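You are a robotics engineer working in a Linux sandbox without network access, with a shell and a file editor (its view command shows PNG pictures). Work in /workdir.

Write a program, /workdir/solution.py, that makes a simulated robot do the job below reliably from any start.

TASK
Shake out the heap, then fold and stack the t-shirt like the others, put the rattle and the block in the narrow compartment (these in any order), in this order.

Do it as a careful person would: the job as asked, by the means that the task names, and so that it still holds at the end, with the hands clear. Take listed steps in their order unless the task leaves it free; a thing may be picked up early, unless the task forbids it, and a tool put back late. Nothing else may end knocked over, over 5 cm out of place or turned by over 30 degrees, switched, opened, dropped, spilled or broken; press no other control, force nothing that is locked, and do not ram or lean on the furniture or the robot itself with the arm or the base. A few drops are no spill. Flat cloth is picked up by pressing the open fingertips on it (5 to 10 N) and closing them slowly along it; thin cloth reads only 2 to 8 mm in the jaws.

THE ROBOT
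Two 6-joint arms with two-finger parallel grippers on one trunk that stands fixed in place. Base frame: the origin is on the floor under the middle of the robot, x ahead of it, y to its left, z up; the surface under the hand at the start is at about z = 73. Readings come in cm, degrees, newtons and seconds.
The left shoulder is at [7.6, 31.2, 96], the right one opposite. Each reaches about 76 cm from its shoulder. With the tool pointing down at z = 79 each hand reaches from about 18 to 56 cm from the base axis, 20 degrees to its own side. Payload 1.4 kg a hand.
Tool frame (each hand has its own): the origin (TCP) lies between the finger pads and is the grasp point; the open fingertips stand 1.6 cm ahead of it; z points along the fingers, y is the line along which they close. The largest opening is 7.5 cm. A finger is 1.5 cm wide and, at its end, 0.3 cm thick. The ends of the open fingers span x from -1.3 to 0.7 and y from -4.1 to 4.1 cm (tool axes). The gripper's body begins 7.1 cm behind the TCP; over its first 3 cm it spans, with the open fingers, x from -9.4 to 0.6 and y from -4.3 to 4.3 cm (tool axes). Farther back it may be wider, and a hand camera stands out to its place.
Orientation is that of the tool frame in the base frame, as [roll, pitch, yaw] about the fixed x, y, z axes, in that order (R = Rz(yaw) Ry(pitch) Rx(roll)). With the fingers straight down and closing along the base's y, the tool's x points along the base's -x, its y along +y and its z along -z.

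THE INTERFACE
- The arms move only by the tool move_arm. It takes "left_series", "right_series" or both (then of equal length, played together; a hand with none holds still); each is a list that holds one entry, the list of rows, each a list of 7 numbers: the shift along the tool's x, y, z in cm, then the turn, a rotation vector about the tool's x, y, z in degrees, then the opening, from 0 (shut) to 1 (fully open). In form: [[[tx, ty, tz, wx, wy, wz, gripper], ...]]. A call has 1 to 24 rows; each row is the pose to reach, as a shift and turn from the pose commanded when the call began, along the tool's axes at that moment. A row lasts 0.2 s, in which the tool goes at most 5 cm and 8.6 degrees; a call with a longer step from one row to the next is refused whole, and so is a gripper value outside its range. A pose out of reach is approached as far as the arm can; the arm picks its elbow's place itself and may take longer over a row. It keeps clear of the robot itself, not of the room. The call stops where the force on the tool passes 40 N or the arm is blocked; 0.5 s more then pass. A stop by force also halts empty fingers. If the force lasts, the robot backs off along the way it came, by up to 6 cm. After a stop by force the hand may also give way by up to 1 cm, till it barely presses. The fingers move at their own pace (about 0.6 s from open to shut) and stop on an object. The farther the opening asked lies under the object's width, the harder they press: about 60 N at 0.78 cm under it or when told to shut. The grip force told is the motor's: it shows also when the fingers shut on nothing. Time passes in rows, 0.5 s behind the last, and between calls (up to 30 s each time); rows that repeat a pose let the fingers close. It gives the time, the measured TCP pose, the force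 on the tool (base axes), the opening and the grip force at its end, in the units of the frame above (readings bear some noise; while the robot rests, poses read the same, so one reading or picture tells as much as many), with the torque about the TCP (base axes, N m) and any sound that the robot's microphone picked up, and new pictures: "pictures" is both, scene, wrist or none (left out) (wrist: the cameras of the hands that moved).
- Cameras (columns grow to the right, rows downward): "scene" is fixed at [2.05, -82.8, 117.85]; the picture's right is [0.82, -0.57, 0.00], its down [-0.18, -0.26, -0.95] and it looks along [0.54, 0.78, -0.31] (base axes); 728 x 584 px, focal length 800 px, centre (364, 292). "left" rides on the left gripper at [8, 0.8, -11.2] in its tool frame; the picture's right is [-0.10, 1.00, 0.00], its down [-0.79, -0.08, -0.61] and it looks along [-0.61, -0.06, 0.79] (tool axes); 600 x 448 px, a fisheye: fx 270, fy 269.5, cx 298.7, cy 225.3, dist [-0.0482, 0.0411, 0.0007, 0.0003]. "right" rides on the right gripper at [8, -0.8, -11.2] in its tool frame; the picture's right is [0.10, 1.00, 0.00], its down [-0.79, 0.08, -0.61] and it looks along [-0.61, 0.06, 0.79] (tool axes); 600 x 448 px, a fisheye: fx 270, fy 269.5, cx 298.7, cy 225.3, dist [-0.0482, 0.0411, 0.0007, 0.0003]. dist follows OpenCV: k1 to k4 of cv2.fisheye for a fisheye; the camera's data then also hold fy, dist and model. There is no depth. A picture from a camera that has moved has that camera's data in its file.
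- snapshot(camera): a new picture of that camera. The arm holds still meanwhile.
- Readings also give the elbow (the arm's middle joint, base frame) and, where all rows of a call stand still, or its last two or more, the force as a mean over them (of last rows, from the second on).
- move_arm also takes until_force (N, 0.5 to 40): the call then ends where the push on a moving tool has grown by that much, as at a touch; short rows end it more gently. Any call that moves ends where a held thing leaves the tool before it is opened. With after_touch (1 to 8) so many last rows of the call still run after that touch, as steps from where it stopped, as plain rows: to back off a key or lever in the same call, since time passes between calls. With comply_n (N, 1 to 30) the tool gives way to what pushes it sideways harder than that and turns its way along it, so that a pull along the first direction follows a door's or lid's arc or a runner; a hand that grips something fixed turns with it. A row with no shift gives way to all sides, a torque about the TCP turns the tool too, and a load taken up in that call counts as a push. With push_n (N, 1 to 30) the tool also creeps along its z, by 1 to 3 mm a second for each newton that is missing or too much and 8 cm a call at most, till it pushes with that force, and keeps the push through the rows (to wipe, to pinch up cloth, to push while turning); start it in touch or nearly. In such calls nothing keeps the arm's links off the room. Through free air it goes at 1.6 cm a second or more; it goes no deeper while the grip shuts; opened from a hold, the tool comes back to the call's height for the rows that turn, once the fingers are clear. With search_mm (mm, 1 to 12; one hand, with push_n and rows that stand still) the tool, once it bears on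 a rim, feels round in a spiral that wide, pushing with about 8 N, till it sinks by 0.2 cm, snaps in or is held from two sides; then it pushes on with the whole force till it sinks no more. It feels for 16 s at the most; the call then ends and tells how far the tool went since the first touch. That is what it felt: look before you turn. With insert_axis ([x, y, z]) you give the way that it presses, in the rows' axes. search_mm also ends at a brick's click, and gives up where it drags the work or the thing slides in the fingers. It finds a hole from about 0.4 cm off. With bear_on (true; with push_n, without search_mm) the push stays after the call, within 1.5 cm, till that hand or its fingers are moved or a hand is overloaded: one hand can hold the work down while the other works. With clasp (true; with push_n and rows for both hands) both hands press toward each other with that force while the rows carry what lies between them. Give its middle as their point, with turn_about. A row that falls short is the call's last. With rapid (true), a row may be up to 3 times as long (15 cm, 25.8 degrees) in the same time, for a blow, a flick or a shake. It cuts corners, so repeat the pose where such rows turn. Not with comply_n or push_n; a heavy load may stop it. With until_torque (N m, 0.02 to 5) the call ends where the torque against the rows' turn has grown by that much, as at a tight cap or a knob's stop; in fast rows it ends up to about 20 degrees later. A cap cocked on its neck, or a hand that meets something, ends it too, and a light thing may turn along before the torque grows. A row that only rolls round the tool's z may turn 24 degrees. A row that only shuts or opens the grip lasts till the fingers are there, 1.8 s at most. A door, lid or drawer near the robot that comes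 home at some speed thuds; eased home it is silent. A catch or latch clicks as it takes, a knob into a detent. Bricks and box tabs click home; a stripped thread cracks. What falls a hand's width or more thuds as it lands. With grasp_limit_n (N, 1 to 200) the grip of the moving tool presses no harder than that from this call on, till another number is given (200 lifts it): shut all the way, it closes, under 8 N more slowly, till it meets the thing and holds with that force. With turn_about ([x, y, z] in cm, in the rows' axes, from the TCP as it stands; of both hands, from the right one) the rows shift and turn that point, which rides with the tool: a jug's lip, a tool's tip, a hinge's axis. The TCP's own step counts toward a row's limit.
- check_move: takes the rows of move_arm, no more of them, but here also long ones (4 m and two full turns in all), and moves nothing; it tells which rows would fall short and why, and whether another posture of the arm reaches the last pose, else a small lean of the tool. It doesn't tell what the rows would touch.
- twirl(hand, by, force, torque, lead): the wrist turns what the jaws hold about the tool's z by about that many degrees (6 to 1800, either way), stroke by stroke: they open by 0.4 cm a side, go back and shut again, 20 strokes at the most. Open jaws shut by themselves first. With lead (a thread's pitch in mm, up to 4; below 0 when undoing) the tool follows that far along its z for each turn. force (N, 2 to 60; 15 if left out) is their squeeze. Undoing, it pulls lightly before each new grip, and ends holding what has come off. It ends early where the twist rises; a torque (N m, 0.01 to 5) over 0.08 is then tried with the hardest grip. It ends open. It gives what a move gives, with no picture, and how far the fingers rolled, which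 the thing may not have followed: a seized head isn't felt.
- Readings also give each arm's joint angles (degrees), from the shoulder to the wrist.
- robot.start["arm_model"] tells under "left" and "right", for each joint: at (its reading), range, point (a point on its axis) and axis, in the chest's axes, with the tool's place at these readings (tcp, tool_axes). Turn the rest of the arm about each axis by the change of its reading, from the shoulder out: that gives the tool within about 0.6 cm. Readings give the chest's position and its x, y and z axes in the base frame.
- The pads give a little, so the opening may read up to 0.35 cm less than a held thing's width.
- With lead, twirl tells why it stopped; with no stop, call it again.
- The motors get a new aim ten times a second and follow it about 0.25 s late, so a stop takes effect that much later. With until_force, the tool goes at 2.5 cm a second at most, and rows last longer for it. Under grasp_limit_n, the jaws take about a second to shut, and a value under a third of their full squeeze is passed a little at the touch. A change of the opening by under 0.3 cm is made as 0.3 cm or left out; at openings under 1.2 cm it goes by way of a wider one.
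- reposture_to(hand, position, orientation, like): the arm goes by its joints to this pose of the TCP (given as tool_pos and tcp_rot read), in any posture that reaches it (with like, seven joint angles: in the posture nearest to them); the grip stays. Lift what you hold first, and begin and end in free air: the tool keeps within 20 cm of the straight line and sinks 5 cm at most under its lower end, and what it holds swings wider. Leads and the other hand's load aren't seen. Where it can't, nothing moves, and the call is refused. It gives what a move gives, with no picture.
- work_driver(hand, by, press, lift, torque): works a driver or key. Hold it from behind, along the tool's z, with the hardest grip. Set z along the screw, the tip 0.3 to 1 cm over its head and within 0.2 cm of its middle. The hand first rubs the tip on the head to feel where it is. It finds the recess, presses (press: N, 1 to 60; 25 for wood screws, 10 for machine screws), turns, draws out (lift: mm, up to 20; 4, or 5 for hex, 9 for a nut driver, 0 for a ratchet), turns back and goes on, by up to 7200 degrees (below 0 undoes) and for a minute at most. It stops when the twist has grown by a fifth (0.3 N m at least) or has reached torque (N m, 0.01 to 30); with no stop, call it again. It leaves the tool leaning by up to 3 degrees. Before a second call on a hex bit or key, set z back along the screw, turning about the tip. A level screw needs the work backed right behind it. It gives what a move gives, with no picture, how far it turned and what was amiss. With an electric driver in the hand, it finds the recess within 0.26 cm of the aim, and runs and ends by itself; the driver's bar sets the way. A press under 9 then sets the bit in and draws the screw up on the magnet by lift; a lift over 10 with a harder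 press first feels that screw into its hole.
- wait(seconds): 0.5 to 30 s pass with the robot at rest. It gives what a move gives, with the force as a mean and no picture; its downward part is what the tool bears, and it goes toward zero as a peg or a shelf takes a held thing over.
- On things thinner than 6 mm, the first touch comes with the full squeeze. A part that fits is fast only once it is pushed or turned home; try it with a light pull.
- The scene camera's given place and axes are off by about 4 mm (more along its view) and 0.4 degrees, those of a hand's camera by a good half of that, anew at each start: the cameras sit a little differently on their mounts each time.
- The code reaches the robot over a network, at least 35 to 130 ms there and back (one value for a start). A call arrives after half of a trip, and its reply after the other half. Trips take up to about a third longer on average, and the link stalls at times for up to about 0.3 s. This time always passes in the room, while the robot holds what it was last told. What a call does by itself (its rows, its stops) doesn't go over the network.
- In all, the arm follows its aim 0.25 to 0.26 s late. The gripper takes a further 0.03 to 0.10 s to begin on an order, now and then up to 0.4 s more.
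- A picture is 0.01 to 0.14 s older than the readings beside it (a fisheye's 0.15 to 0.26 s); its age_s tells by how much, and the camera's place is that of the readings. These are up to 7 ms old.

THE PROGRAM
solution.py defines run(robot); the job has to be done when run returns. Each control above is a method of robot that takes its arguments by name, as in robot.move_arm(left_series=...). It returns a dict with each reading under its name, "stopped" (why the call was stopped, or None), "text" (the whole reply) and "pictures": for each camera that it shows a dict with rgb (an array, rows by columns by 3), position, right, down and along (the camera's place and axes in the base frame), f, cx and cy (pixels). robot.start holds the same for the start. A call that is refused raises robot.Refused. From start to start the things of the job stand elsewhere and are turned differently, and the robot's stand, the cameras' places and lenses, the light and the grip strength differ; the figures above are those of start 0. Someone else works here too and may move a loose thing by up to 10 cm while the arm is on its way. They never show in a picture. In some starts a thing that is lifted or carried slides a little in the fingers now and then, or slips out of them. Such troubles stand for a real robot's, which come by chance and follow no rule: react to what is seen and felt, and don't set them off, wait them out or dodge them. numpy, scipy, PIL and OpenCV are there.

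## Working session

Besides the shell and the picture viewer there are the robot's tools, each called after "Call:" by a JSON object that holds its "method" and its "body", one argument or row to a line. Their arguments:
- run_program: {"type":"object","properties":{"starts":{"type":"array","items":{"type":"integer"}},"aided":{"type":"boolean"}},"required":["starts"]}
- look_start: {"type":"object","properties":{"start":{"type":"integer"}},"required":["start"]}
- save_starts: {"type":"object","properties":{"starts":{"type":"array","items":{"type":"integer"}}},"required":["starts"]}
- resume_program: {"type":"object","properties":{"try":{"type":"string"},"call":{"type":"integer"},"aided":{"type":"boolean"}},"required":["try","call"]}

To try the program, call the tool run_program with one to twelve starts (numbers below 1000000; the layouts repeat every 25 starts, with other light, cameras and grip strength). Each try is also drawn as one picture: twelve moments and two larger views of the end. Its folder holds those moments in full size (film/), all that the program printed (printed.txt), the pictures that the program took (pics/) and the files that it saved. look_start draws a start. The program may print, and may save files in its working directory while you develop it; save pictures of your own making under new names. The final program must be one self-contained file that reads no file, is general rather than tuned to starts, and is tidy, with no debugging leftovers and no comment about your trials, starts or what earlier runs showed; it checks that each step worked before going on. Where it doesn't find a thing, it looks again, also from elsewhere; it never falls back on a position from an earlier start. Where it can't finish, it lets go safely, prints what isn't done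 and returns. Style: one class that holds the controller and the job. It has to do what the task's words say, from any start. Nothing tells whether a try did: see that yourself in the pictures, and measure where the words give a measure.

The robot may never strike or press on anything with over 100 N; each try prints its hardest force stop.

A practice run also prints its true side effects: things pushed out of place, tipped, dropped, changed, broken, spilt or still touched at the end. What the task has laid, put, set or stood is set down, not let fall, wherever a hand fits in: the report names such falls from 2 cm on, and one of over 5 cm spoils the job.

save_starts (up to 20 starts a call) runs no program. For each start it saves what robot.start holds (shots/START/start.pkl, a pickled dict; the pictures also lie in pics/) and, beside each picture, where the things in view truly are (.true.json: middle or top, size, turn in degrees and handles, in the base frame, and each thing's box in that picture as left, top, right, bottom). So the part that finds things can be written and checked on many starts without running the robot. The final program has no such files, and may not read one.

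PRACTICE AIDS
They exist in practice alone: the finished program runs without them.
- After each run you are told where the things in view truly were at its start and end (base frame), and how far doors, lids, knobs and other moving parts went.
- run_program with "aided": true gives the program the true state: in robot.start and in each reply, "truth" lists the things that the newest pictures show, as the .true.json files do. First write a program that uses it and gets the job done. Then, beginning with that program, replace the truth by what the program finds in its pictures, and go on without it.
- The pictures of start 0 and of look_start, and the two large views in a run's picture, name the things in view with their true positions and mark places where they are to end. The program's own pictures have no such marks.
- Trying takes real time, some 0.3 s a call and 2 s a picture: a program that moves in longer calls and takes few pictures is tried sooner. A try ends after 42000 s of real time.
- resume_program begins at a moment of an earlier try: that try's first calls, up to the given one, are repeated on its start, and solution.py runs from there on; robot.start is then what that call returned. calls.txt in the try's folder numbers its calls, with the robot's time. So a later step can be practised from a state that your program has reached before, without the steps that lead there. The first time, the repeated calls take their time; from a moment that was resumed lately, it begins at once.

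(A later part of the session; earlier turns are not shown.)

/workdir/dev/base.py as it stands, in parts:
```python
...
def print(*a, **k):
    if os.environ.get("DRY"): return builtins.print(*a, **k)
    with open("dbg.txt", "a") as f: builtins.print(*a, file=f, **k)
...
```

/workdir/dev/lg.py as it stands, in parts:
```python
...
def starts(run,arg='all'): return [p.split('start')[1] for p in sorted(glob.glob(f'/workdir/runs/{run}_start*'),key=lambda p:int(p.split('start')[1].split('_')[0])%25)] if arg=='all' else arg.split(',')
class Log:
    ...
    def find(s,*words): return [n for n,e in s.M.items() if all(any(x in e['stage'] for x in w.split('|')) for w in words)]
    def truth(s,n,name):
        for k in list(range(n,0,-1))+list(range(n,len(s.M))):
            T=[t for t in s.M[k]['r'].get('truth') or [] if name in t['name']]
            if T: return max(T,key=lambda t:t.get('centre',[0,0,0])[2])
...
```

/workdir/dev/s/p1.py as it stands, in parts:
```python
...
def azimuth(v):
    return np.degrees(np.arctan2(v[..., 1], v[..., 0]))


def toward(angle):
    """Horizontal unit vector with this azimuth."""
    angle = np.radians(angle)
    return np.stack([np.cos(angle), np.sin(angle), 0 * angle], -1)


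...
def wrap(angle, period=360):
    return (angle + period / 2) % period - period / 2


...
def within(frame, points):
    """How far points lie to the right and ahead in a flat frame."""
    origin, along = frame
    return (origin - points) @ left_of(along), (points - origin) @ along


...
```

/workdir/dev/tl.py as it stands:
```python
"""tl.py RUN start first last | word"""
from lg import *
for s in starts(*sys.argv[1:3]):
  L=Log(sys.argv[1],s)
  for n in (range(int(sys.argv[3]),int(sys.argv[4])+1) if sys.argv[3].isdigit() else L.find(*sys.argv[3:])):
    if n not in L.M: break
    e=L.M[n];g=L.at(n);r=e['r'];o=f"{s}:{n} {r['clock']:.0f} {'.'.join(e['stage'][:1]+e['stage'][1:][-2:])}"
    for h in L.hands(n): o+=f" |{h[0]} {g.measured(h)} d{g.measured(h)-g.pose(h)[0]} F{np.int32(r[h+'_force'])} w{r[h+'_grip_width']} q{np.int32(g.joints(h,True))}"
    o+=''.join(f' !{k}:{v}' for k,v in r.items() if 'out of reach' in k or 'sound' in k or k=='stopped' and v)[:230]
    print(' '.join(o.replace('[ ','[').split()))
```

View /tmp/v1.png

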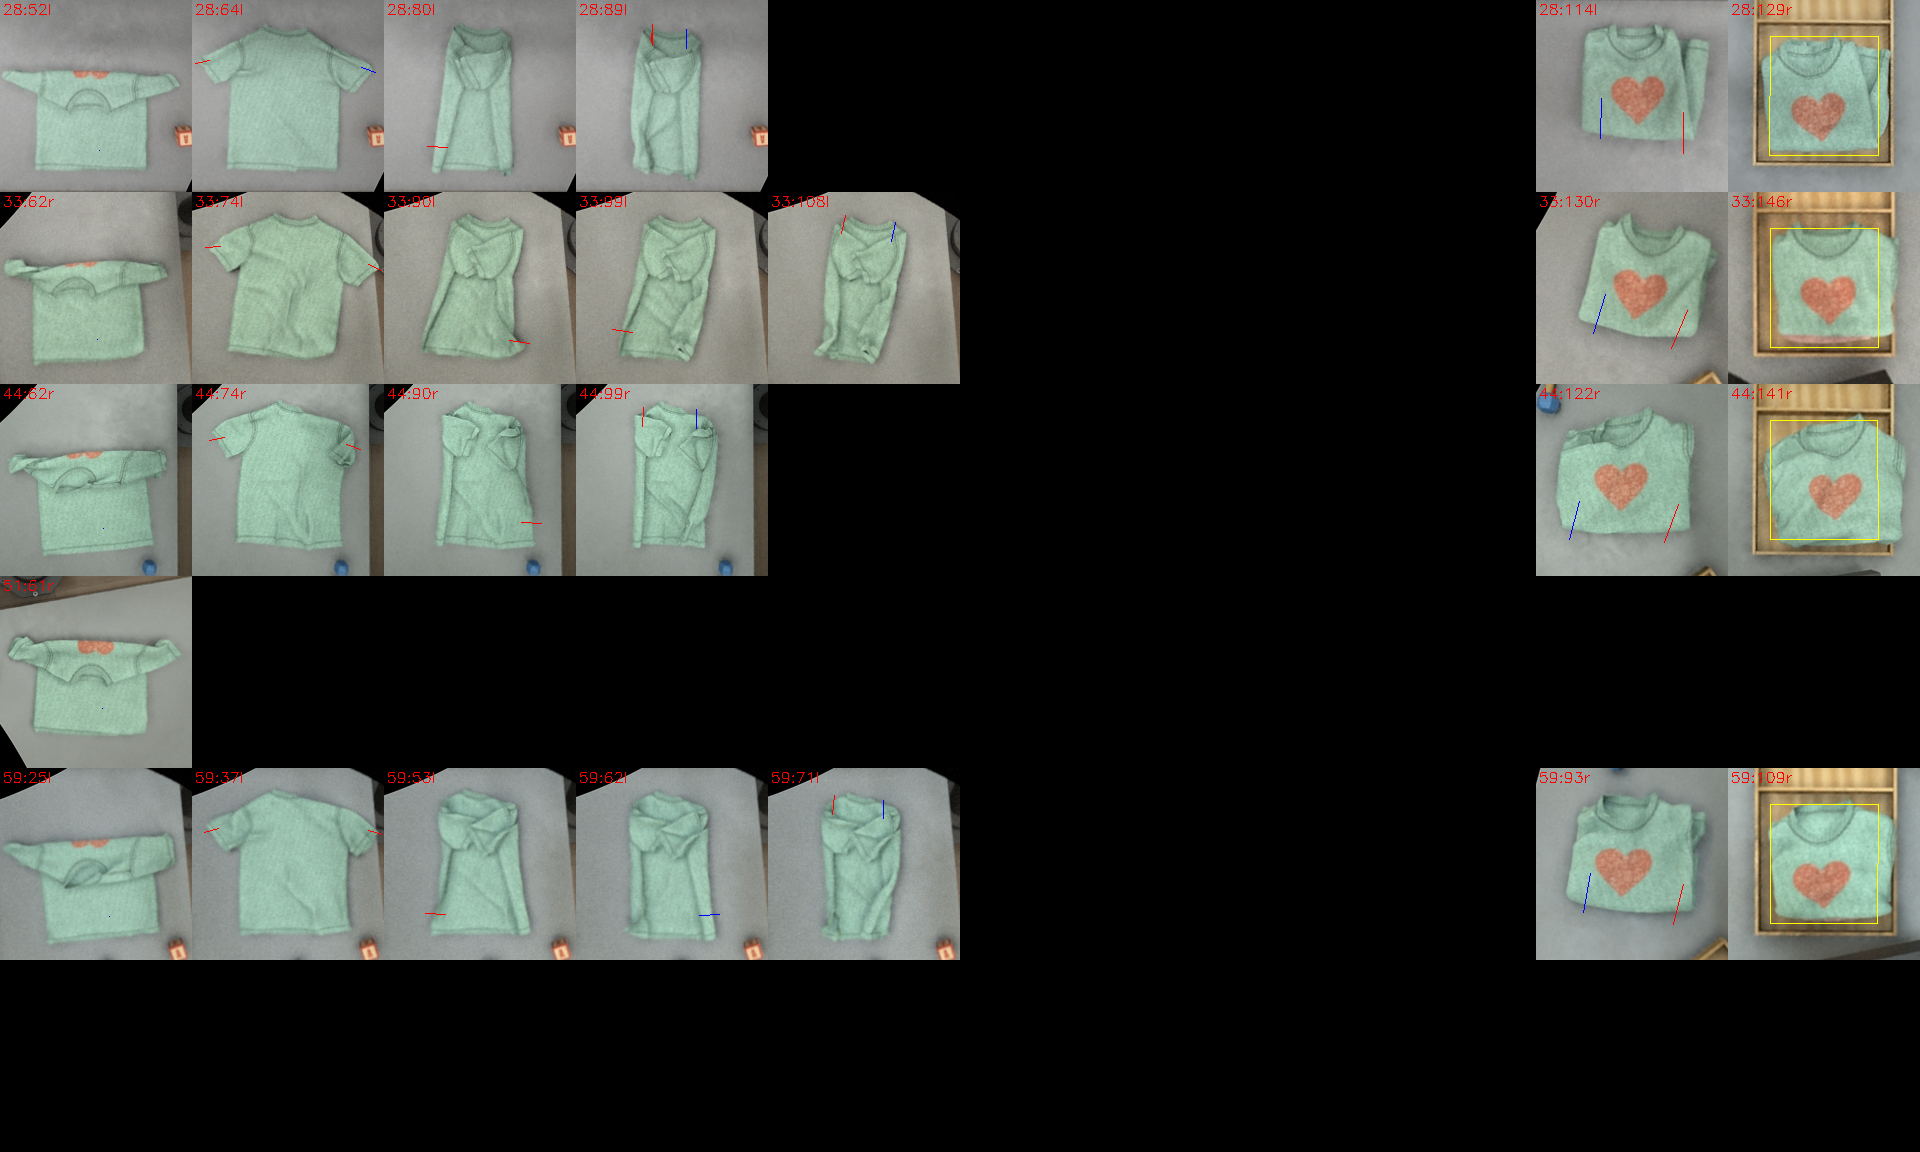

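View /tmp/v2.png

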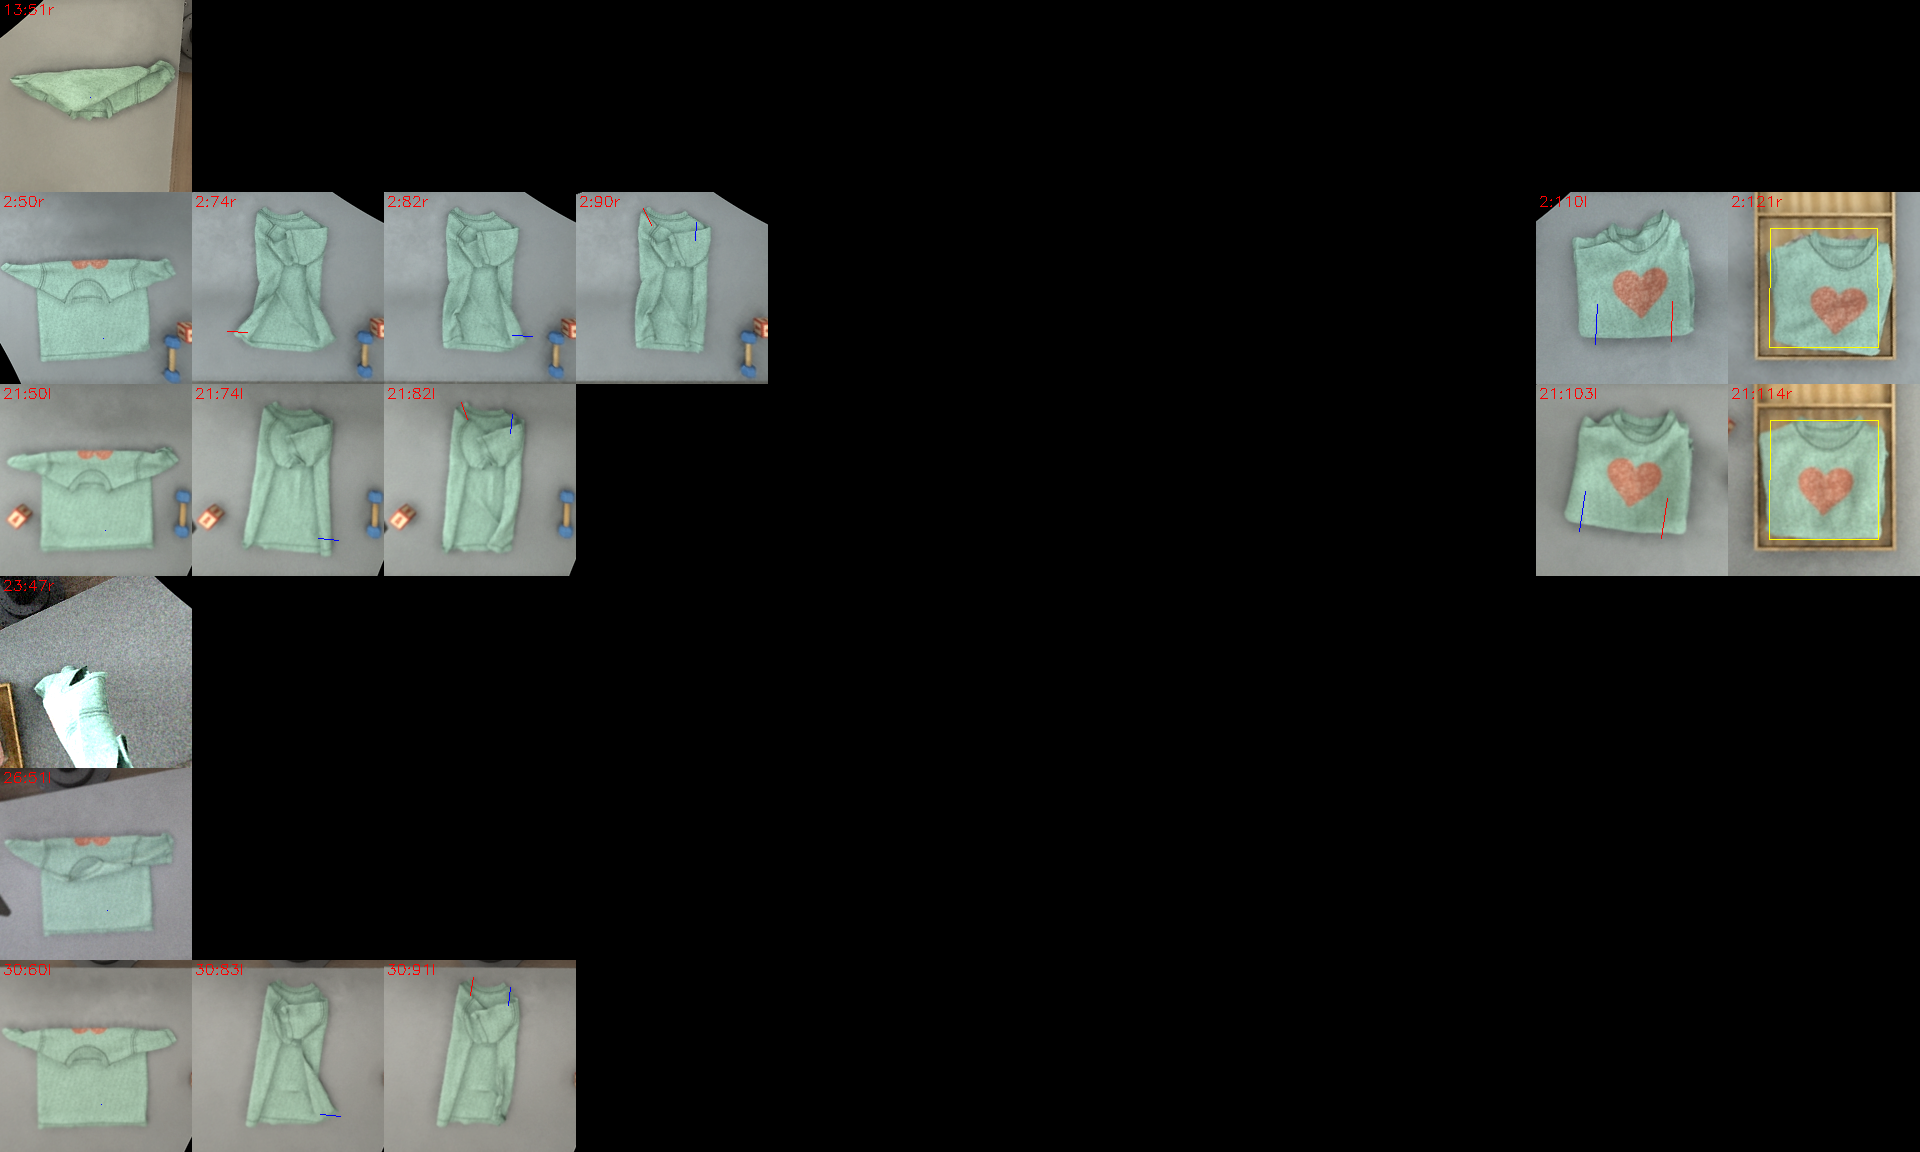

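View /tmp/v3.png

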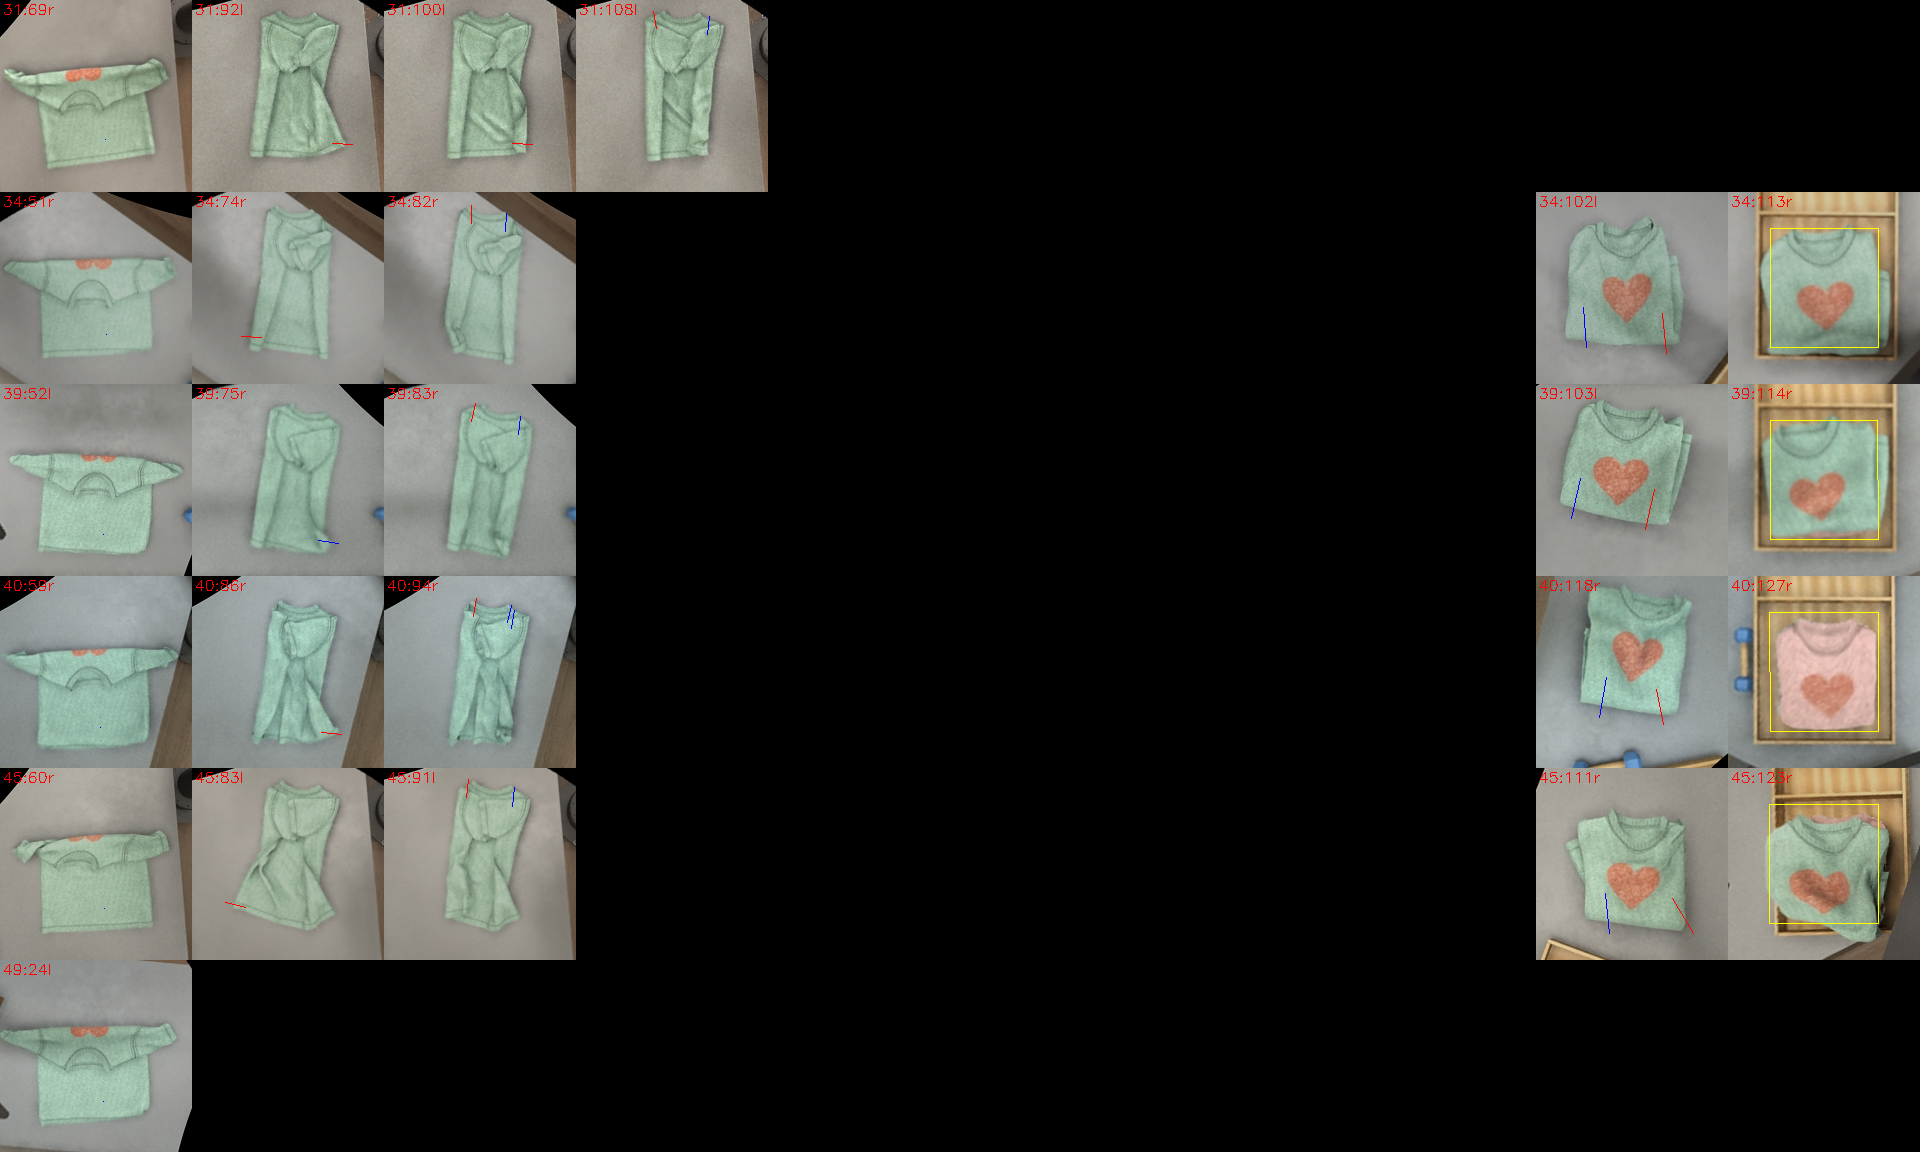

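```bash
cd /workdir/runs; ls 016_start22 016_start22/pics | head -30; for d in 016_*; do echo "== $d: $(head -c 300 $d/printed.txt | tr '\n' '|')"; done; grep -n "def " 016_start22/solution.py | sed -n 60,140p; du -sh /workdir/runs; df -h /workdir | tail -1
```

```text
016_start22:
calls.txt
dbg.txt
film
film.png
log.pkl
pics
printed.txt
solution.py

016_start22/pics:
000_left.json
000_left.png
000_right.json
000_right.png
000_scene.json
000_scene.png
012_left.json
012_left.png
012_right.json
012_right.png
025_left.json
025_left.png
025_right.json
025_right.png
027_right.json
027_right.png
031_right.json
031_right.png
035_left.json
== 016_start122: 
== 016_start147: 
== 016_start172: EXC  line 332, in pinch|    if min(b.now[h + "_grip_width"] for h in P) < .08: raise Exception("missed")|                                                       ^^^^^^^^^^^^^^^^^^^^^^^^^|Exception: missed||
== 016_start197: EXC  line 332, in pinch|    if min(b.now[h + "_grip_width"] for h in P) < .08: raise Exception("missed")|                                                       ^^^^^^^^^^^^^^^^^^^^^^^^^|Exception: missed||
== 016_start22: 
== 016_start222: 
== 016_start247: 
== 016_start272: EXC  line 332, in pinch|    if min(b.now[h + "_grip_width"] for h in P) < .08: raise Exception("missed")|                                                       ^^^^^^^^^^^^^^^^^^^^^^^^^|Exception: missed||
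== 016_start297: EXC  line 332, in pinch|    if min(b.now[h + "_grip_width"] for h in P) < .08: raise Exception("missed")|                                                       ^^^^^^^^^^^^^^^^^^^^^^^^^|Exception: missed||
== 016_start47: EXC  line 332, in pinch|    if min(b.now[h + "_grip_width"] for h in P) < .08: raise Exception("missed")|                                                       ^^^^^^^^^^^^^^^^^^^^^^^^^|Exception: missed||
== 016_start72: 
== 016_start97: EXC tion_base_impl.py", line 4866, in _quantile|    slices_having_nans = np.isnan(arr[-1, ...])|                                  ~~~^^^^^^^^^|IndexError: index -1 is out of bounds for axis 0 with size 0||
321:def pinch(b, P, R, G, ref, z=73.5, force=8.0, up=6, pictures=None):
335:def open_by_cuffs(b, y0, x0, upper=0):
347:def arc(b, moves, height, tilt, back=(2.5, 1), turn=0, opening=.3):
360:def fold(b, h, V, m, t, c, height, tilt, g=.5, z1=75.0, sweep=2.5, z=73.5, turn=0):
367:def frame(X, o, a, upto=19):
375:def clear(b):
378:def look(b, post, o, a, half, z=73.5):
382:def stances(b, P, across, slack, lean=20):
397:def covered(V, p):
401:def brush(b, o, a, e, strokes, anchor=True, g=0.0, z=.7):
415:def job(b):
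432:    def sleeve(h, V, X):
436:    def corner(h, X): return extreme(X[(X - o) @ a < 12], SIDE[h] * e - a * .45)
437:    def hem(h, V, X, first):
4.8G	/workdir/runs
/dev/vda        252G  6.7G   75G   9% /
```

```bash
cd /workdir/runs; sed -n 335,346p 016_start22/solution.py; sed -n 401,432p 016_start22/solution.py; cd ../dev; cat pk.py; python3 tl.py 022 29 shake_out
```

```text
def open_by_cuffs(b, y0, x0, upper=0):
    s = b.shirt(); c = flat(s["centre"]); a = ang(np.array(s["neck"]) - c) + 23
    s3 = c + rz(a) @ [-7.2 + 2.4 * upper, 6.8 + 2.8 * upper, 75]; s2 = c + rz(a) @ [4.0, -9.3, 75]
    b.pinch(dict(left=s3, right=s2), dict(left=b.stance("left", s3, a + 130, 0), right=tool(a + 85, 30)), dict(left=.45, right=.6), force=5, up=7)
    R = dict(left=tool(10, 10), right=tool(60, 10)); H = dict(left=tool(-20, 65, 30), right=tool(5, 65, 55))
    P = lambda x, z, w, R=R: b.pair([x0 + x, y0], z, w, 0, R)
    b.trace([P(0, 95, 26), P(0, 110, 38, H), P(0, 110, 45.5 + upper, H)]); w = b.gap()
    b.shake(HANDS, way(0) * 4)
    b.trace([P(22.5, 102, w), P(18, 92, w), P(4, 78.5, w), P(-5, 75.4, w)], step=3.5)
    b.jaws(HANDS, .5)
    b.trace([P(-5, 78, w + 3), P(-5, 86, w + 4)])

def brush(b, o, a, e, strokes, anchor=True, g=0.0, z=.7):
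    R = dict(left=tool(-80, 42), right=tool(80, 42) if g == 0 else tool(20, 30))
    T = lambda h, x, y, z: {h: (at(o + a * y + e * x, 73.2 + z) - tip(R[h]), R[h])}
    ax = 2.8 if g == 0 else 7
    if anchor:
        b.swing({**T("left", ax, 2.5, 5), **T("right", -2.8, 7.5, 6)}, grip=dict(left=0.0, right=g)); print("    clear", clear(b))
        b.play(dict(left=[(b.cmd["left"][0] + (v - 5) * Z, b.cmd["left"][1], 0) for v in (3, 1.5, .8, .4, 0, -.4, -1, -1.6)]))
    else: b.swing(T("right", -2.8, 7.5, 6), grip=g)
    for path in strokes:
        (x, y) = path[0]
        b.trace([T("right", x, y, 5), T("right", x, y, z + .8)], step=3.5); print("    clear", clear(b))
        b.trace([T("right", x, y, z) for x, y in path] + [T("right", *path[-1], 6)], step=2.5)
    if anchor: b.shift(dict(left=8 * Z))

def job(b):
    k = START // 25
    y0, x0 = -5, 48; b.wall = (way(0), 77)
    open_by_cuffs(b, y0, x0, k % 2)
    o, a = flat([x0 + 17, y0]), way(180)
    post = b.viewpoint("right", box(o, a, 20, 0, 39))
    view = lambda half, z=73.5: look(b, post, o, a, half, z)
    V, X = view([(14.5, 0), (14.5, 14), (22, 17), (22, 24)]); o, a, e = frame(X, o, a, 10)
    s0 = (-2.8, 7.5)
    brush(b, o, a, e, [[s0, (-5, 39)], [(-2, 13), (21, 36)]], z=(.8, 1.0, 1.25)[k % 3])
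    for n in range(3):
        V, X = view(FLAT); o, a, e = frame(X, o, a, 10)
        miss = [s for s in (-1, 1) if min(covered(V, o + e * s * x + a * y) for x, y in ((6, 35), (11, 33))) < .5]; print("   missing", miss)
        if not miss: break
        if n == 2: return
        brush(b, o, a, e, [[(-2, 13), (21, 36)] if s > 0 else [s0, (-10, 39)] for s in miss])
    o, a, e = frame(X, o, a); print("frame", o, ang(a), ((X - o) @ a).max())
    def sleeve(h, V, X):
"""pk.py RUN cols start:n:cam[:f] ..."""
from lg import *
cols=int(sys.argv[2]);W=min(728,1920//cols);H=int(W*.77);ims=[];C={}
for a in sys.argv[3:]:
    s,i,c=a.split(':')[:3]
    if s not in C: C={s:Log(sys.argv[1],s)}
    try: im=C[s].pic(int(i),dict(l='left',r='right',s='scene')[c])['rgb']
    except Exception: im=np.zeros((400,600,3),np.uint8)
    if c!='s' and a.count(':')==2: im=im[:310,100:500]
    im=cv2.resize(im,(W,H),interpolation=cv2.INTER_AREA if im.shape[1]>W else cv2.INTER_CUBIC);cv2.putText(im,a,(4,16),0,.55,(255,0,0),2);ims.append(im)
grid(ims,cols)
29:37 78 shake_out |l [35.7 -7.7 108.8] d[0.8 -0.4 -0.2] F[0 0 -1] w0.18 q[-39 29 49 75 -24 80] |r [67.1 -39. 109. ] d[-0.4 0.9 -0. ] F[0 0 1] w0.36 q[-19 43 44 37 28 -66]
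29:38 80 shake_out.shake |l [35.6 -7.7 108.7] d[0.6 -0.3 -0.3] F[3 -3 1] w0.18 q[-39 29 49 75 -24 80] |r [67.3 -39. 108.1] d[-0.2 0.9 -0.9] F[3 0 0] w0.36 q[-19 43 45 36 29 -66]
29:39 85 shake_out |l [33.6 -11. 74.4] d[0.5 -0.6 0.4] F[0 0 0] w0.18 q[-56 59 63 51 10 82] |r [64.2 -41.3 73.6] d[-0.2 0.5 -0.4] F[2 0 0] w0.35 q[-11 68 53 32 -9 -54]
29:40 86 shake_out.release.jaws |l [33.6 -11. 74.4] d[0.5 -0.5 0.4] F[0 0 0] w3.78 q[-56 59 63 52 10 82] |r [64.4 -41.4 73.7] d[-0. 0.4 -0.3] F[0 0 0] w3.75 q[-11 68 53 32 -8 -53]
29:41 87 shake_out.release |l [31.5 -8.7 83.3] d[0. 0.1 -0.7] F[0 0 -1] w3.78 q[-56 47 65 64 10 82] |r [65.9 -43.3 83.4] d[-0.1 0.1 -0.6] F[3 0 0] w3.75 q[-12 58 52 35 -9 -52]
29:42 89 shake_out.shake_off.jaws |l [31.5 -8.7 83.4] d[0.1 0.1 -0.6] F[1 0 0] w0.0 q[-56 47 65 64 10 83] |r [65.9 -43.3 83.4] d[-0.1 0.1 -0.6] F[1 -1 0] w0.0 q[-12 58 53 35 -9 -52]
```

```bash
cd /workdir/dev; python3 - <<'E'
from lg import *
for s in ('29','43','28','48'):
    L=Log('022',s); print(s,L.find('shake_out')[:3])
E
python3 pk.py 022 3 29:37:s 29:38:s 29:39:s 43:33:s 43:34:s 43:35:s
```

```text
29 [37, 38, 39]
43 [33, 34, 35]
28 [45, 46, 47]
48 [31, 32, 33]
```

View /tmp/v.png

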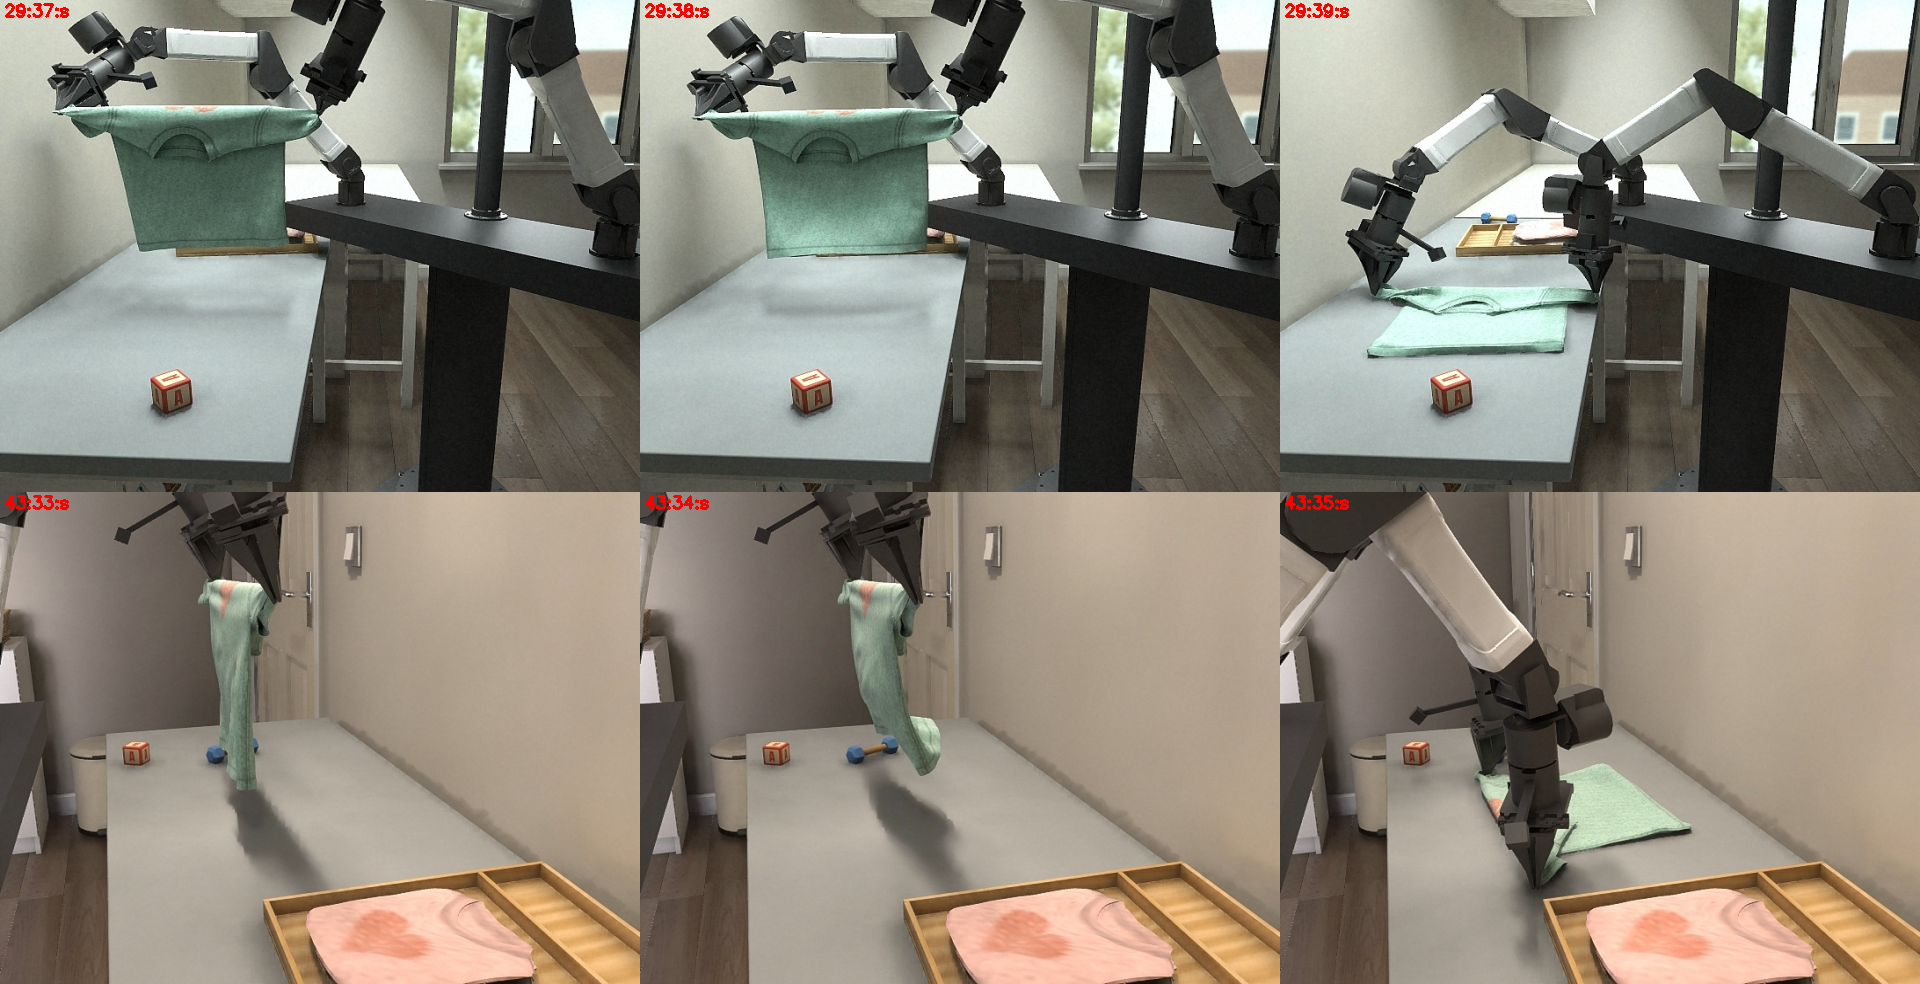

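```bash
cd /workdir/dev; cat > fin.py <<'E'
"""fin.py RUN starts: truth of the final stack against the pile"""
from lg import *
for s in starts(*sys.argv[1:3]):
    L=Log(sys.argv[1],s);n=max(L.M)
    g=L.truth(n,'green');p=L.truth(n,'pink')
    if len(sys.argv)>3: print(g,p);break
    if not g or not p: print(s,'none');continue
    t=L.M[n]['state']['tray'];fr=(np.array(p['centre']),t[1])
    print(s,'size',g.get('size'),'pile',p.get('size'),'off',np.array(within(fr,np.array(g['centre']))),'neck',np.array(within((np.array(g['centre']),t[1]),np.array(g['neck']))) if 'neck' in g else None,'turn',g.get('turn'),p.get('turn'))
E
python3 fin.py 022 29 x; python3 fin.py 022 all; python3 fin.py 023 all
```

```text
{'name': 'green baby t-shirt', 'centre': [14.9, -56.6, 79.0], 'corners': [[13.4, -44.8, 79.5], [3.3, -58.0, 79.4], [17.2, -68.9, 78.4], [27.0, -55.8, 79.6]], 'top_z': 81.0, 'own_corners': [[22.3, -59.2, 78.7], [18.4, -63.9, 78.4], [18.9, -57.9, 78.5], [18.2, -51.9, 78.7]], 'lies_open': 0.29, 'neck': [23.2, -61.7, 77.7]} None
51 none
28 none
29 none
56 none
33 none
59 none
38 none
43 none
44 none
70 none
48 none
74 none
51 none
26 none
28 none
32 none
33 none
59 none
35 none
36 none
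13 none
41 none
44 none
70 none
```

```bash
cd /workdir/dev; python3 - <<'E'
from lg import *
L=Log('022','29');n=max(L.M)
seen={}
for k in sorted(L.M):
    for t in L.M[k]['r'].get('truth') or []: seen[t['name']]=t
for t in seen.values(): print(t)
E
```

```text
{'name': 'green baby t-shirt', 'centre': [14.9, -56.6, 79.0], 'corners': [[13.4, -44.8, 79.5], [3.3, -58.0, 79.4], [17.2, -68.9, 78.4], [27.0, -55.8, 79.6]], 'top_z': 81.0, 'own_corners': [[22.3, -59.2, 78.7], [18.4, -63.9, 78.4], [18.9, -57.9, 78.5], [18.2, -51.9, 78.7]], 'lies_open': 0.29, 'neck': [23.2, -61.7, 77.7]}
{'name': 'rattle', 'centre': [27.7, -68.9, 75.2], 'size': [11.4, 3.8, 3.3], 'yaw': 54.0, 'tilt': 120, 'foot_top_z': [72.8, 77.7]}
{'name': 'narrow compartment', 'top': [29.4, -66.4, 73.6], 'size': [23.4, 7.7], 'yaw': -126.0}
{'name': 'block', 'centre': [33.2, -60.7, 75.5], 'size': [3.8, 3.8, 3.8], 'yaw': 145.0, 'tilt': 0, 'foot_top_z': [73.6, 77.4]}
{'name': 'folded baby t-shirt', 'centre': [15.8, -55.9, 74.6], 'size': [18.0, 19.9, 2.0], 'yaw': -128.0, 'tilt': 0, 'foot_top_z': [73.3, 75.8]}
{'name': 'wooden gift tray', 'centre': [19.0, -58.8, 74.3], 'size': [25.0, 34.5, 2.6], 'yaw': -126.0, 'tilt': 0, 'foot_top_z': [73.0, 75.6]}
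{'name': 'vinyl rack leaflet', 'centre': [65.9, -28.4, 47.9], 'size': [42.0, 19.3, 26.5], 'yaw': -135.0, 'tilt': 0, 'foot_top_z': [34.6, 61.1]}
{'name': 'light switch rocker', 'centre': [95.8, -22.3, 114.3], 'handles': [[95.6, -22.0, 112.3]], 'moves': 'turns', 'axis': [-0.71, -0.71, 0.0], 'pivot': [96.0, -22.4, 114.3], 'now': -7.0, 'shut_open': [-7.0, 7.0]}
{'name': 'shadow box leaflet', 'centre': [34.1, -60.2, 47.9], 'size': [42.0, 19.3, 26.5], 'yaw': -135.0, 'tilt': 0, 'foot_top_z': [34.6, 61.1]}
```

```bash
cd /workdir/dev; cat > fin.py <<'E'
"""fin.py RUN starts: truth of the final stack against the pile"""
from lg import *
def last(L,name):
    for k in sorted(L.M)[::-1]:
        T=L.M[k]['r'].get('truth') or []
        if all(any(w in t['name'] for t in T) for w in ('green','folded','gift')): return [t for t in T if name in t['name']]
def rect(C,fr):
    x,y=within(fr,np.array(C));i=np.argsort(x);j=np.argsort(y);d=np.array(C[1])-C[0]
    return x[i[:2]].mean(),x[i[2:]].mean(),y[j[:2]].mean(),y[j[2:]].mean(),wrap(azimuth(d)-azimuth(fr[1]),90)
if __name__=='__main__':
  for s in starts(*sys.argv[1:3]):
    L=Log(sys.argv[1],s)
    if not last(L,'green'): print(s,'none');continue
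    g=last(L,'green')[0];P=last(L,'folded');t=last(L,'gift')[0];p=max(P,key=lambda p:p['centre'][2])
    fr=(np.array(p['centre']),toward(t['yaw']+90));a,b,c,d,r=rect(g['corners'],fr);nx,ny=within(fr,np.array(g['neck']))
    print(f"{s:>4} w {b-a:.1f} l {d-c:.1f} edges x {a+9:+.1f} {b-9:+.1f} y {c+9.95:+.1f} {d-9.95:+.1f} turn {r:+.0f} neck {nx-(a+b)/2:+.1f} {d-ny:.1f} top {g['top_z']} open {g['lies_open']} piles {len(P)} z{p['centre'][2]}")
E
for r in 020 021 022 023; do echo $r; python3 fin.py $r all; done
```

```text
020
   0 w 12.5 l 34.4 edges x -37.7 -43.1 y +2.2 +16.7 turn -16 neck -3.4 34.9 top 76.3 open 0.52 piles 2 z76.6
   3 w 20.1 l 17.9 edges x -1.9 +0.1 y -0.4 -2.4 turn +6 neck -2.3 -1.3 top 81.7 open 0.36 piles 2 z76.6
   4 w 35.7 l 15.8 edges x -61.1 -43.4 y +9.6 +5.5 turn -5 neck +18.9 7.5 top 76.1 open 0.58 piles 2 z76.6
   6 w 29.2 l 27.6 edges x -53.6 -42.4 y -5.6 +2.0 turn +24 neck +20.1 12.9 top 75.7 open 0.86 piles 2 z76.6
   8 w 29.4 l 29.7 edges x -62.9 -51.5 y -12.2 -2.4 turn +18 neck +20.1 15.4 top 75.7 open 0.88 piles 2 z76.6
   9 w 21.9 l 27.6 edges x -54.1 -50.3 y -7.4 +0.3 turn +33 neck +12.7 27.4 top 75.9 open 0.51 piles 2 z76.6
  10 w 17.5 l 17.0 edges x +0.9 +0.4 y +0.4 -2.6 turn -5 neck +1.9 -2.2 top 81.4 open 0.33 piles 2 z76.6
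  15 w 16.9 l 24.6 edges x -72.5 -73.7 y +22.0 +26.7 turn -35 neck -7.1 2.1 top 76.3 open 0.45 piles 2 z76.6
  16 w 18.2 l 17.1 edges x -0.5 -0.3 y +0.5 -2.3 turn -5 neck +1.5 -0.7 top 81.3 open 0.3 piles 2 z76.6
  18 w 33.1 l 27.1 edges x -41.9 -26.8 y -10.6 -3.5 turn +3 neck -5.4 34.2 top 75.5 open 0.89 piles 2 z76.6
  20 w 18.9 l 14.5 edges x -2.4 -1.5 y +0.1 -5.3 turn +1 neck +0.2 -2.7 top 82.9 open 0.3 piles 2 z76.6
  22 w 18.6 l 17.3 edges x -0.7 -0.0 y -0.7 -3.3 turn -4 neck +1.8 -1.3 top 81.3 open 0.33 piles 2 z76.6
021
  26 w 34.5 l 26.5 edges x -51.5 -35.0 y -10.7 -4.0 turn +17 neck +1.6 34.5 top 76.0 open 0.87 piles 2 z76.6
   2 w 18.9 l 16.0 edges x -0.6 +0.3 y +0.6 -3.3 turn -6 neck +2.9 -1.7 top 81.6 open 0.3 piles 2 z76.6
  30 w 15.2 l 35.9 edges x -50.7 -53.4 y -18.8 -2.8 turn +2 neck +1.4 36.0 top 77.3 open 0.54 piles 2 z76.6
  31 w 35.0 l 17.4 edges x -52.9 -35.9 y -5.7 -8.2 turn +1 neck +18.5 6.7 top 76.5 open 0.54 piles 2 z76.6
  34 w 16.2 l 16.6 edges x -0.4 -2.2 y +1.9 -1.4 turn +16 neck -0.0 -1.0 top 81.2 open 0.29 piles 2 z76.6
  13 w 4.5 l 40.1 edges x -35.4 -48.9 y -7.4 +12.8 turn +7 neck -9.3 18.4 top 78.0 open 0.36 piles 2 z76.6
  39 w 19.2 l 15.3 edges x -0.7 +0.5 y +1.4 -3.1 turn -5 neck -3.5 -2.2 top 81.0 open 0.3 piles 2 z76.6
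  40 w 17.4 l 15.5 edges x -31.8 -32.5 y +12.9 +8.5 turn -12 neck -9.3 3.7 top 76.8 open 0.28 piles 2 z76.6
  45 w 17.3 l 15.9 edges x +0.7 -0.1 y -0.4 -4.3 turn -5 neck -0.8 -1.7 top 82.5 open 0.28 piles 2 z76.6
  21 w 19.1 l 17.4 edges x -1.2 -0.1 y +0.7 -1.8 turn -0 neck +1.4 -1.8 top 81.2 open 0.33 piles 2 z76.6
  23 w 30.2 l 9.6 edges x +1.3 +13.6 y -6.0 -16.3 turn +11 neck +7.1 11.9 top 79.9 open 0.38 piles 2 z76.6
  49 w 31.5 l 25.3 edges x -49.0 -35.6 y -10.4 -5.0 turn +24 neck +10.0 32.2 top 75.6 open 0.95 piles 2 z76.6
022
  51 w 32.6 l 24.9 edges x -45.0 -30.4 y -9.7 -4.7 turn +33 neck +16.0 7.7 top 76.1 open 0.5 piles 2 z76.6
  28 w 19.8 l 15.7 edges x -1.0 +0.7 y +0.9 -3.3 turn +1 neck -2.3 -1.3 top 81.2 open 0.32 piles 2 z76.6
  29 w 16.5 l 17.6 edges x +1.0 -0.5 y +1.9 -0.5 turn -1 neck -0.8 -0.5 top 81.0 open 0.29 piles 2 z76.6
  56 w 15.7 l 17.5 edges x +1.6 -0.7 y +1.9 -0.5 turn -10 neck -1.5 0.9 top 81.5 open 0.28 piles 2 z76.6
  33 w 19.9 l 15.9 edges x +1.1 +2.9 y +2.8 -1.2 turn -4 neck -2.1 -1.1 top 81.0 open 0.31 piles 2 z76.6
  59 w 19.4 l 15.6 edges x +0.4 +1.7 y +1.9 -2.4 turn +2 neck -2.0 -2.1 top 81.0 open 0.31 piles 2 z76.6
  38 w 19.6 l 15.7 edges x +0.4 +2.0 y +2.1 -2.1 turn -1 neck -0.5 -1.4 top 81.2 open 0.3 piles 2 z76.6
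  43 w 18.5 l 15.1 edges x -1.0 -0.5 y +1.6 -3.1 turn -1 neck -0.9 -1.0 top 81.2 open 0.29 piles 2 z76.6
  44 w 22.1 l 15.9 edges x +0.0 +4.1 y +0.3 -3.7 turn +3 neck -1.4 -3.6 top 81.2 open 0.38 piles 2 z76.6
  70 w 15.1 l 16.6 edges x -30.2 -33.2 y -8.6 -11.9 turn +12 neck -2.1 -1.7 top 79.0 open 0.24 piles 2 z76.6
  48 w 18.1 l 17.0 edges x +0.2 +0.3 y +2.2 -0.7 turn -2 neck -2.8 -0.8 top 80.9 open 0.29 piles 2 z76.6
  74 w 18.6 l 16.5 edges x -0.0 +0.6 y +1.5 -1.9 turn -5 neck -1.2 -1.5 top 81.3 open 0.31 piles 2 z76.6
023
  51 w 16.5 l 12.8 edges x -13.7 -15.2 y +16.0 +8.9 turn +44 neck -12.5 5.0 top 78.2 open 0.34 piles 2 z76.6
  26 w 30.5 l 24.2 edges x -53.0 -40.5 y -9.6 -5.3 turn -10 neck -3.8 26.7 top 76.2 open 0.68 piles 2 z76.6
  28 w 14.3 l 17.2 edges x +3.2 -0.5 y +1.6 -1.1 turn -2 neck -4.6 1.9 top 82.4 open 0.25 piles 2 z76.6
  32 w 16.1 l 18.6 edges x +1.9 -0.0 y +3.2 +1.9 turn -0 neck -1.0 2.6 top 82.1 open 0.3 piles 2 z76.6
  33 w 15.8 l 16.8 edges x +1.2 -0.9 y +1.6 -1.5 turn +10 neck +0.1 0.1 top 81.7 open 0.26 piles 2 z76.6
  59 w 31.2 l 8.8 edges x -45.4 -32.2 y -20.3 -31.4 turn +7 neck +1.5 5.0 top 6.3 open 0.31 piles 2 z76.6
  35 w 13.7 l 17.9 edges x +3.0 -1.2 y +2.0 -0.0 turn -5 neck +3.9 7.0 top 84.8 open 0.24 piles 2 z76.6
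  36 w 17.4 l 17.5 edges x +0.3 -0.2 y +1.5 -0.9 turn +4 neck -1.1 2.6 top 82.1 open 0.28 piles 2 z76.6
  13 w 18.4 l 27.0 edges x -44.2 -43.8 y -9.6 -2.5 turn -4 neck -6.5 25.2 top 77.1 open 0.51 piles 2 z76.6
  41 w 18.0 l 14.8 edges x -0.2 -0.2 y +2.0 -3.1 turn -2 neck -3.8 -2.2 top 81.5 open 0.28 piles 2 z76.6
  44 w 17.1 l 19.2 edges x +1.4 +0.6 y +1.0 +0.3 turn +3 neck -2.5 2.9 top 81.3 open 0.32 piles 2 z76.6
  70 w 15.8 l 16.3 edges x +2.3 +0.0 y +1.2 -2.3 turn -1 neck -0.7 -1.0 top 81.9 open 0.26 piles 2 z76.6
```

```bash
cd /workdir; ls -lt --time-style=+%d_%H:%M . dev | awk '{print $6,$7}' | tr '\n' ' ' | cut -c1-3500; echo; grep -l -i "by_hem\|upside\|hem_hang\|rehang" -r dev *.py *.md 2>/dev/null | head -20
```

```text
    01_01:29 fin.py 01_00:54 fv.py 31_22:56 var.py 31_22:56 wrap.py 31_22:56 dry2.py 31_22:42 ol.py 31_22:42 s022 31_22:35 ts.py 31_22:31 bc.py 31_22:30 bd.py 31_22:29 hc.py 31_22:28 hg.py 31_22:23 bz.py 31_22:19 sf.py 31_22:12 bv.py 31_19:54 fh.py 31_19:52 cb.py 31_19:50 ps.py 31_19:46 nk.py 31_19:34 pm.py 31_19:28 px.py 31_19:20 s021 31_18:55 sv.py 31_17:39 tb.py 31_17:39 cuts.py 31_17:39 s020 31_17:21 ty.py 31_17:21 sp.py 31_17:11 tm.py 31_16:41 pk.py 31_16:41 tl.py 31_16:41 lg.py 31_15:10 build.sh 31_15:05 dall.sh 31_15:05 ed.py 31_14:49 layouts.pkl 31_14:49 mklay.py 31_14:45 s 31_14:40 ttip.py 31_14:31 theap.py 31_14:28 tcal.py 31_14:28 ttab.py 31_13:56 cal4.py 31_13:51 cal3.py 31_13:47 cal.pkl 31_13:47 cal2.py 31_13:35 e14.py 31_12:36 e13.py 31_12:36 base.py 31_11:47 e12.py 31_11:47 lib.py 31_11:14 e11.py 31_11:13 seq.py 31_10:30 e10.py 31_10:10 heap.py 31_09:48 e9.py 31_09:45 tab.py 31_09:18 e8.py 31_09:07 seg.py 31_09:07 vis.py 31_09:00 tops.py 31_08:17 e7.py 31_08:04 calib.py 31_08:04 data.py 31_07:13 e6.py 31_07:11 pick.py 31_06:36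 e5.py 31_06:35 dry.py 31_06:35 base_old.py 31_06:31 lay.py 31_06:30 multi.py 31_06:16 e4.py 31_06:04 e3.py 31_05:55 e2.py 31_05:55 t2.py 31_05:54 t1.py 31_05:51 e1.py 31_05:50 show.py 31_05:50 cam.py 31_05:50 k1.py       01_01:27 dev 31_23:13 runs 31_23:07 __pycache__ 31_23:07 solution.py 31_05:47 shots 31_05:38 pics 31_05:38 start0 

dev/e4.py
dev/e8.py
dev/e7.py
dev/e5.py
dev/e6.py
```

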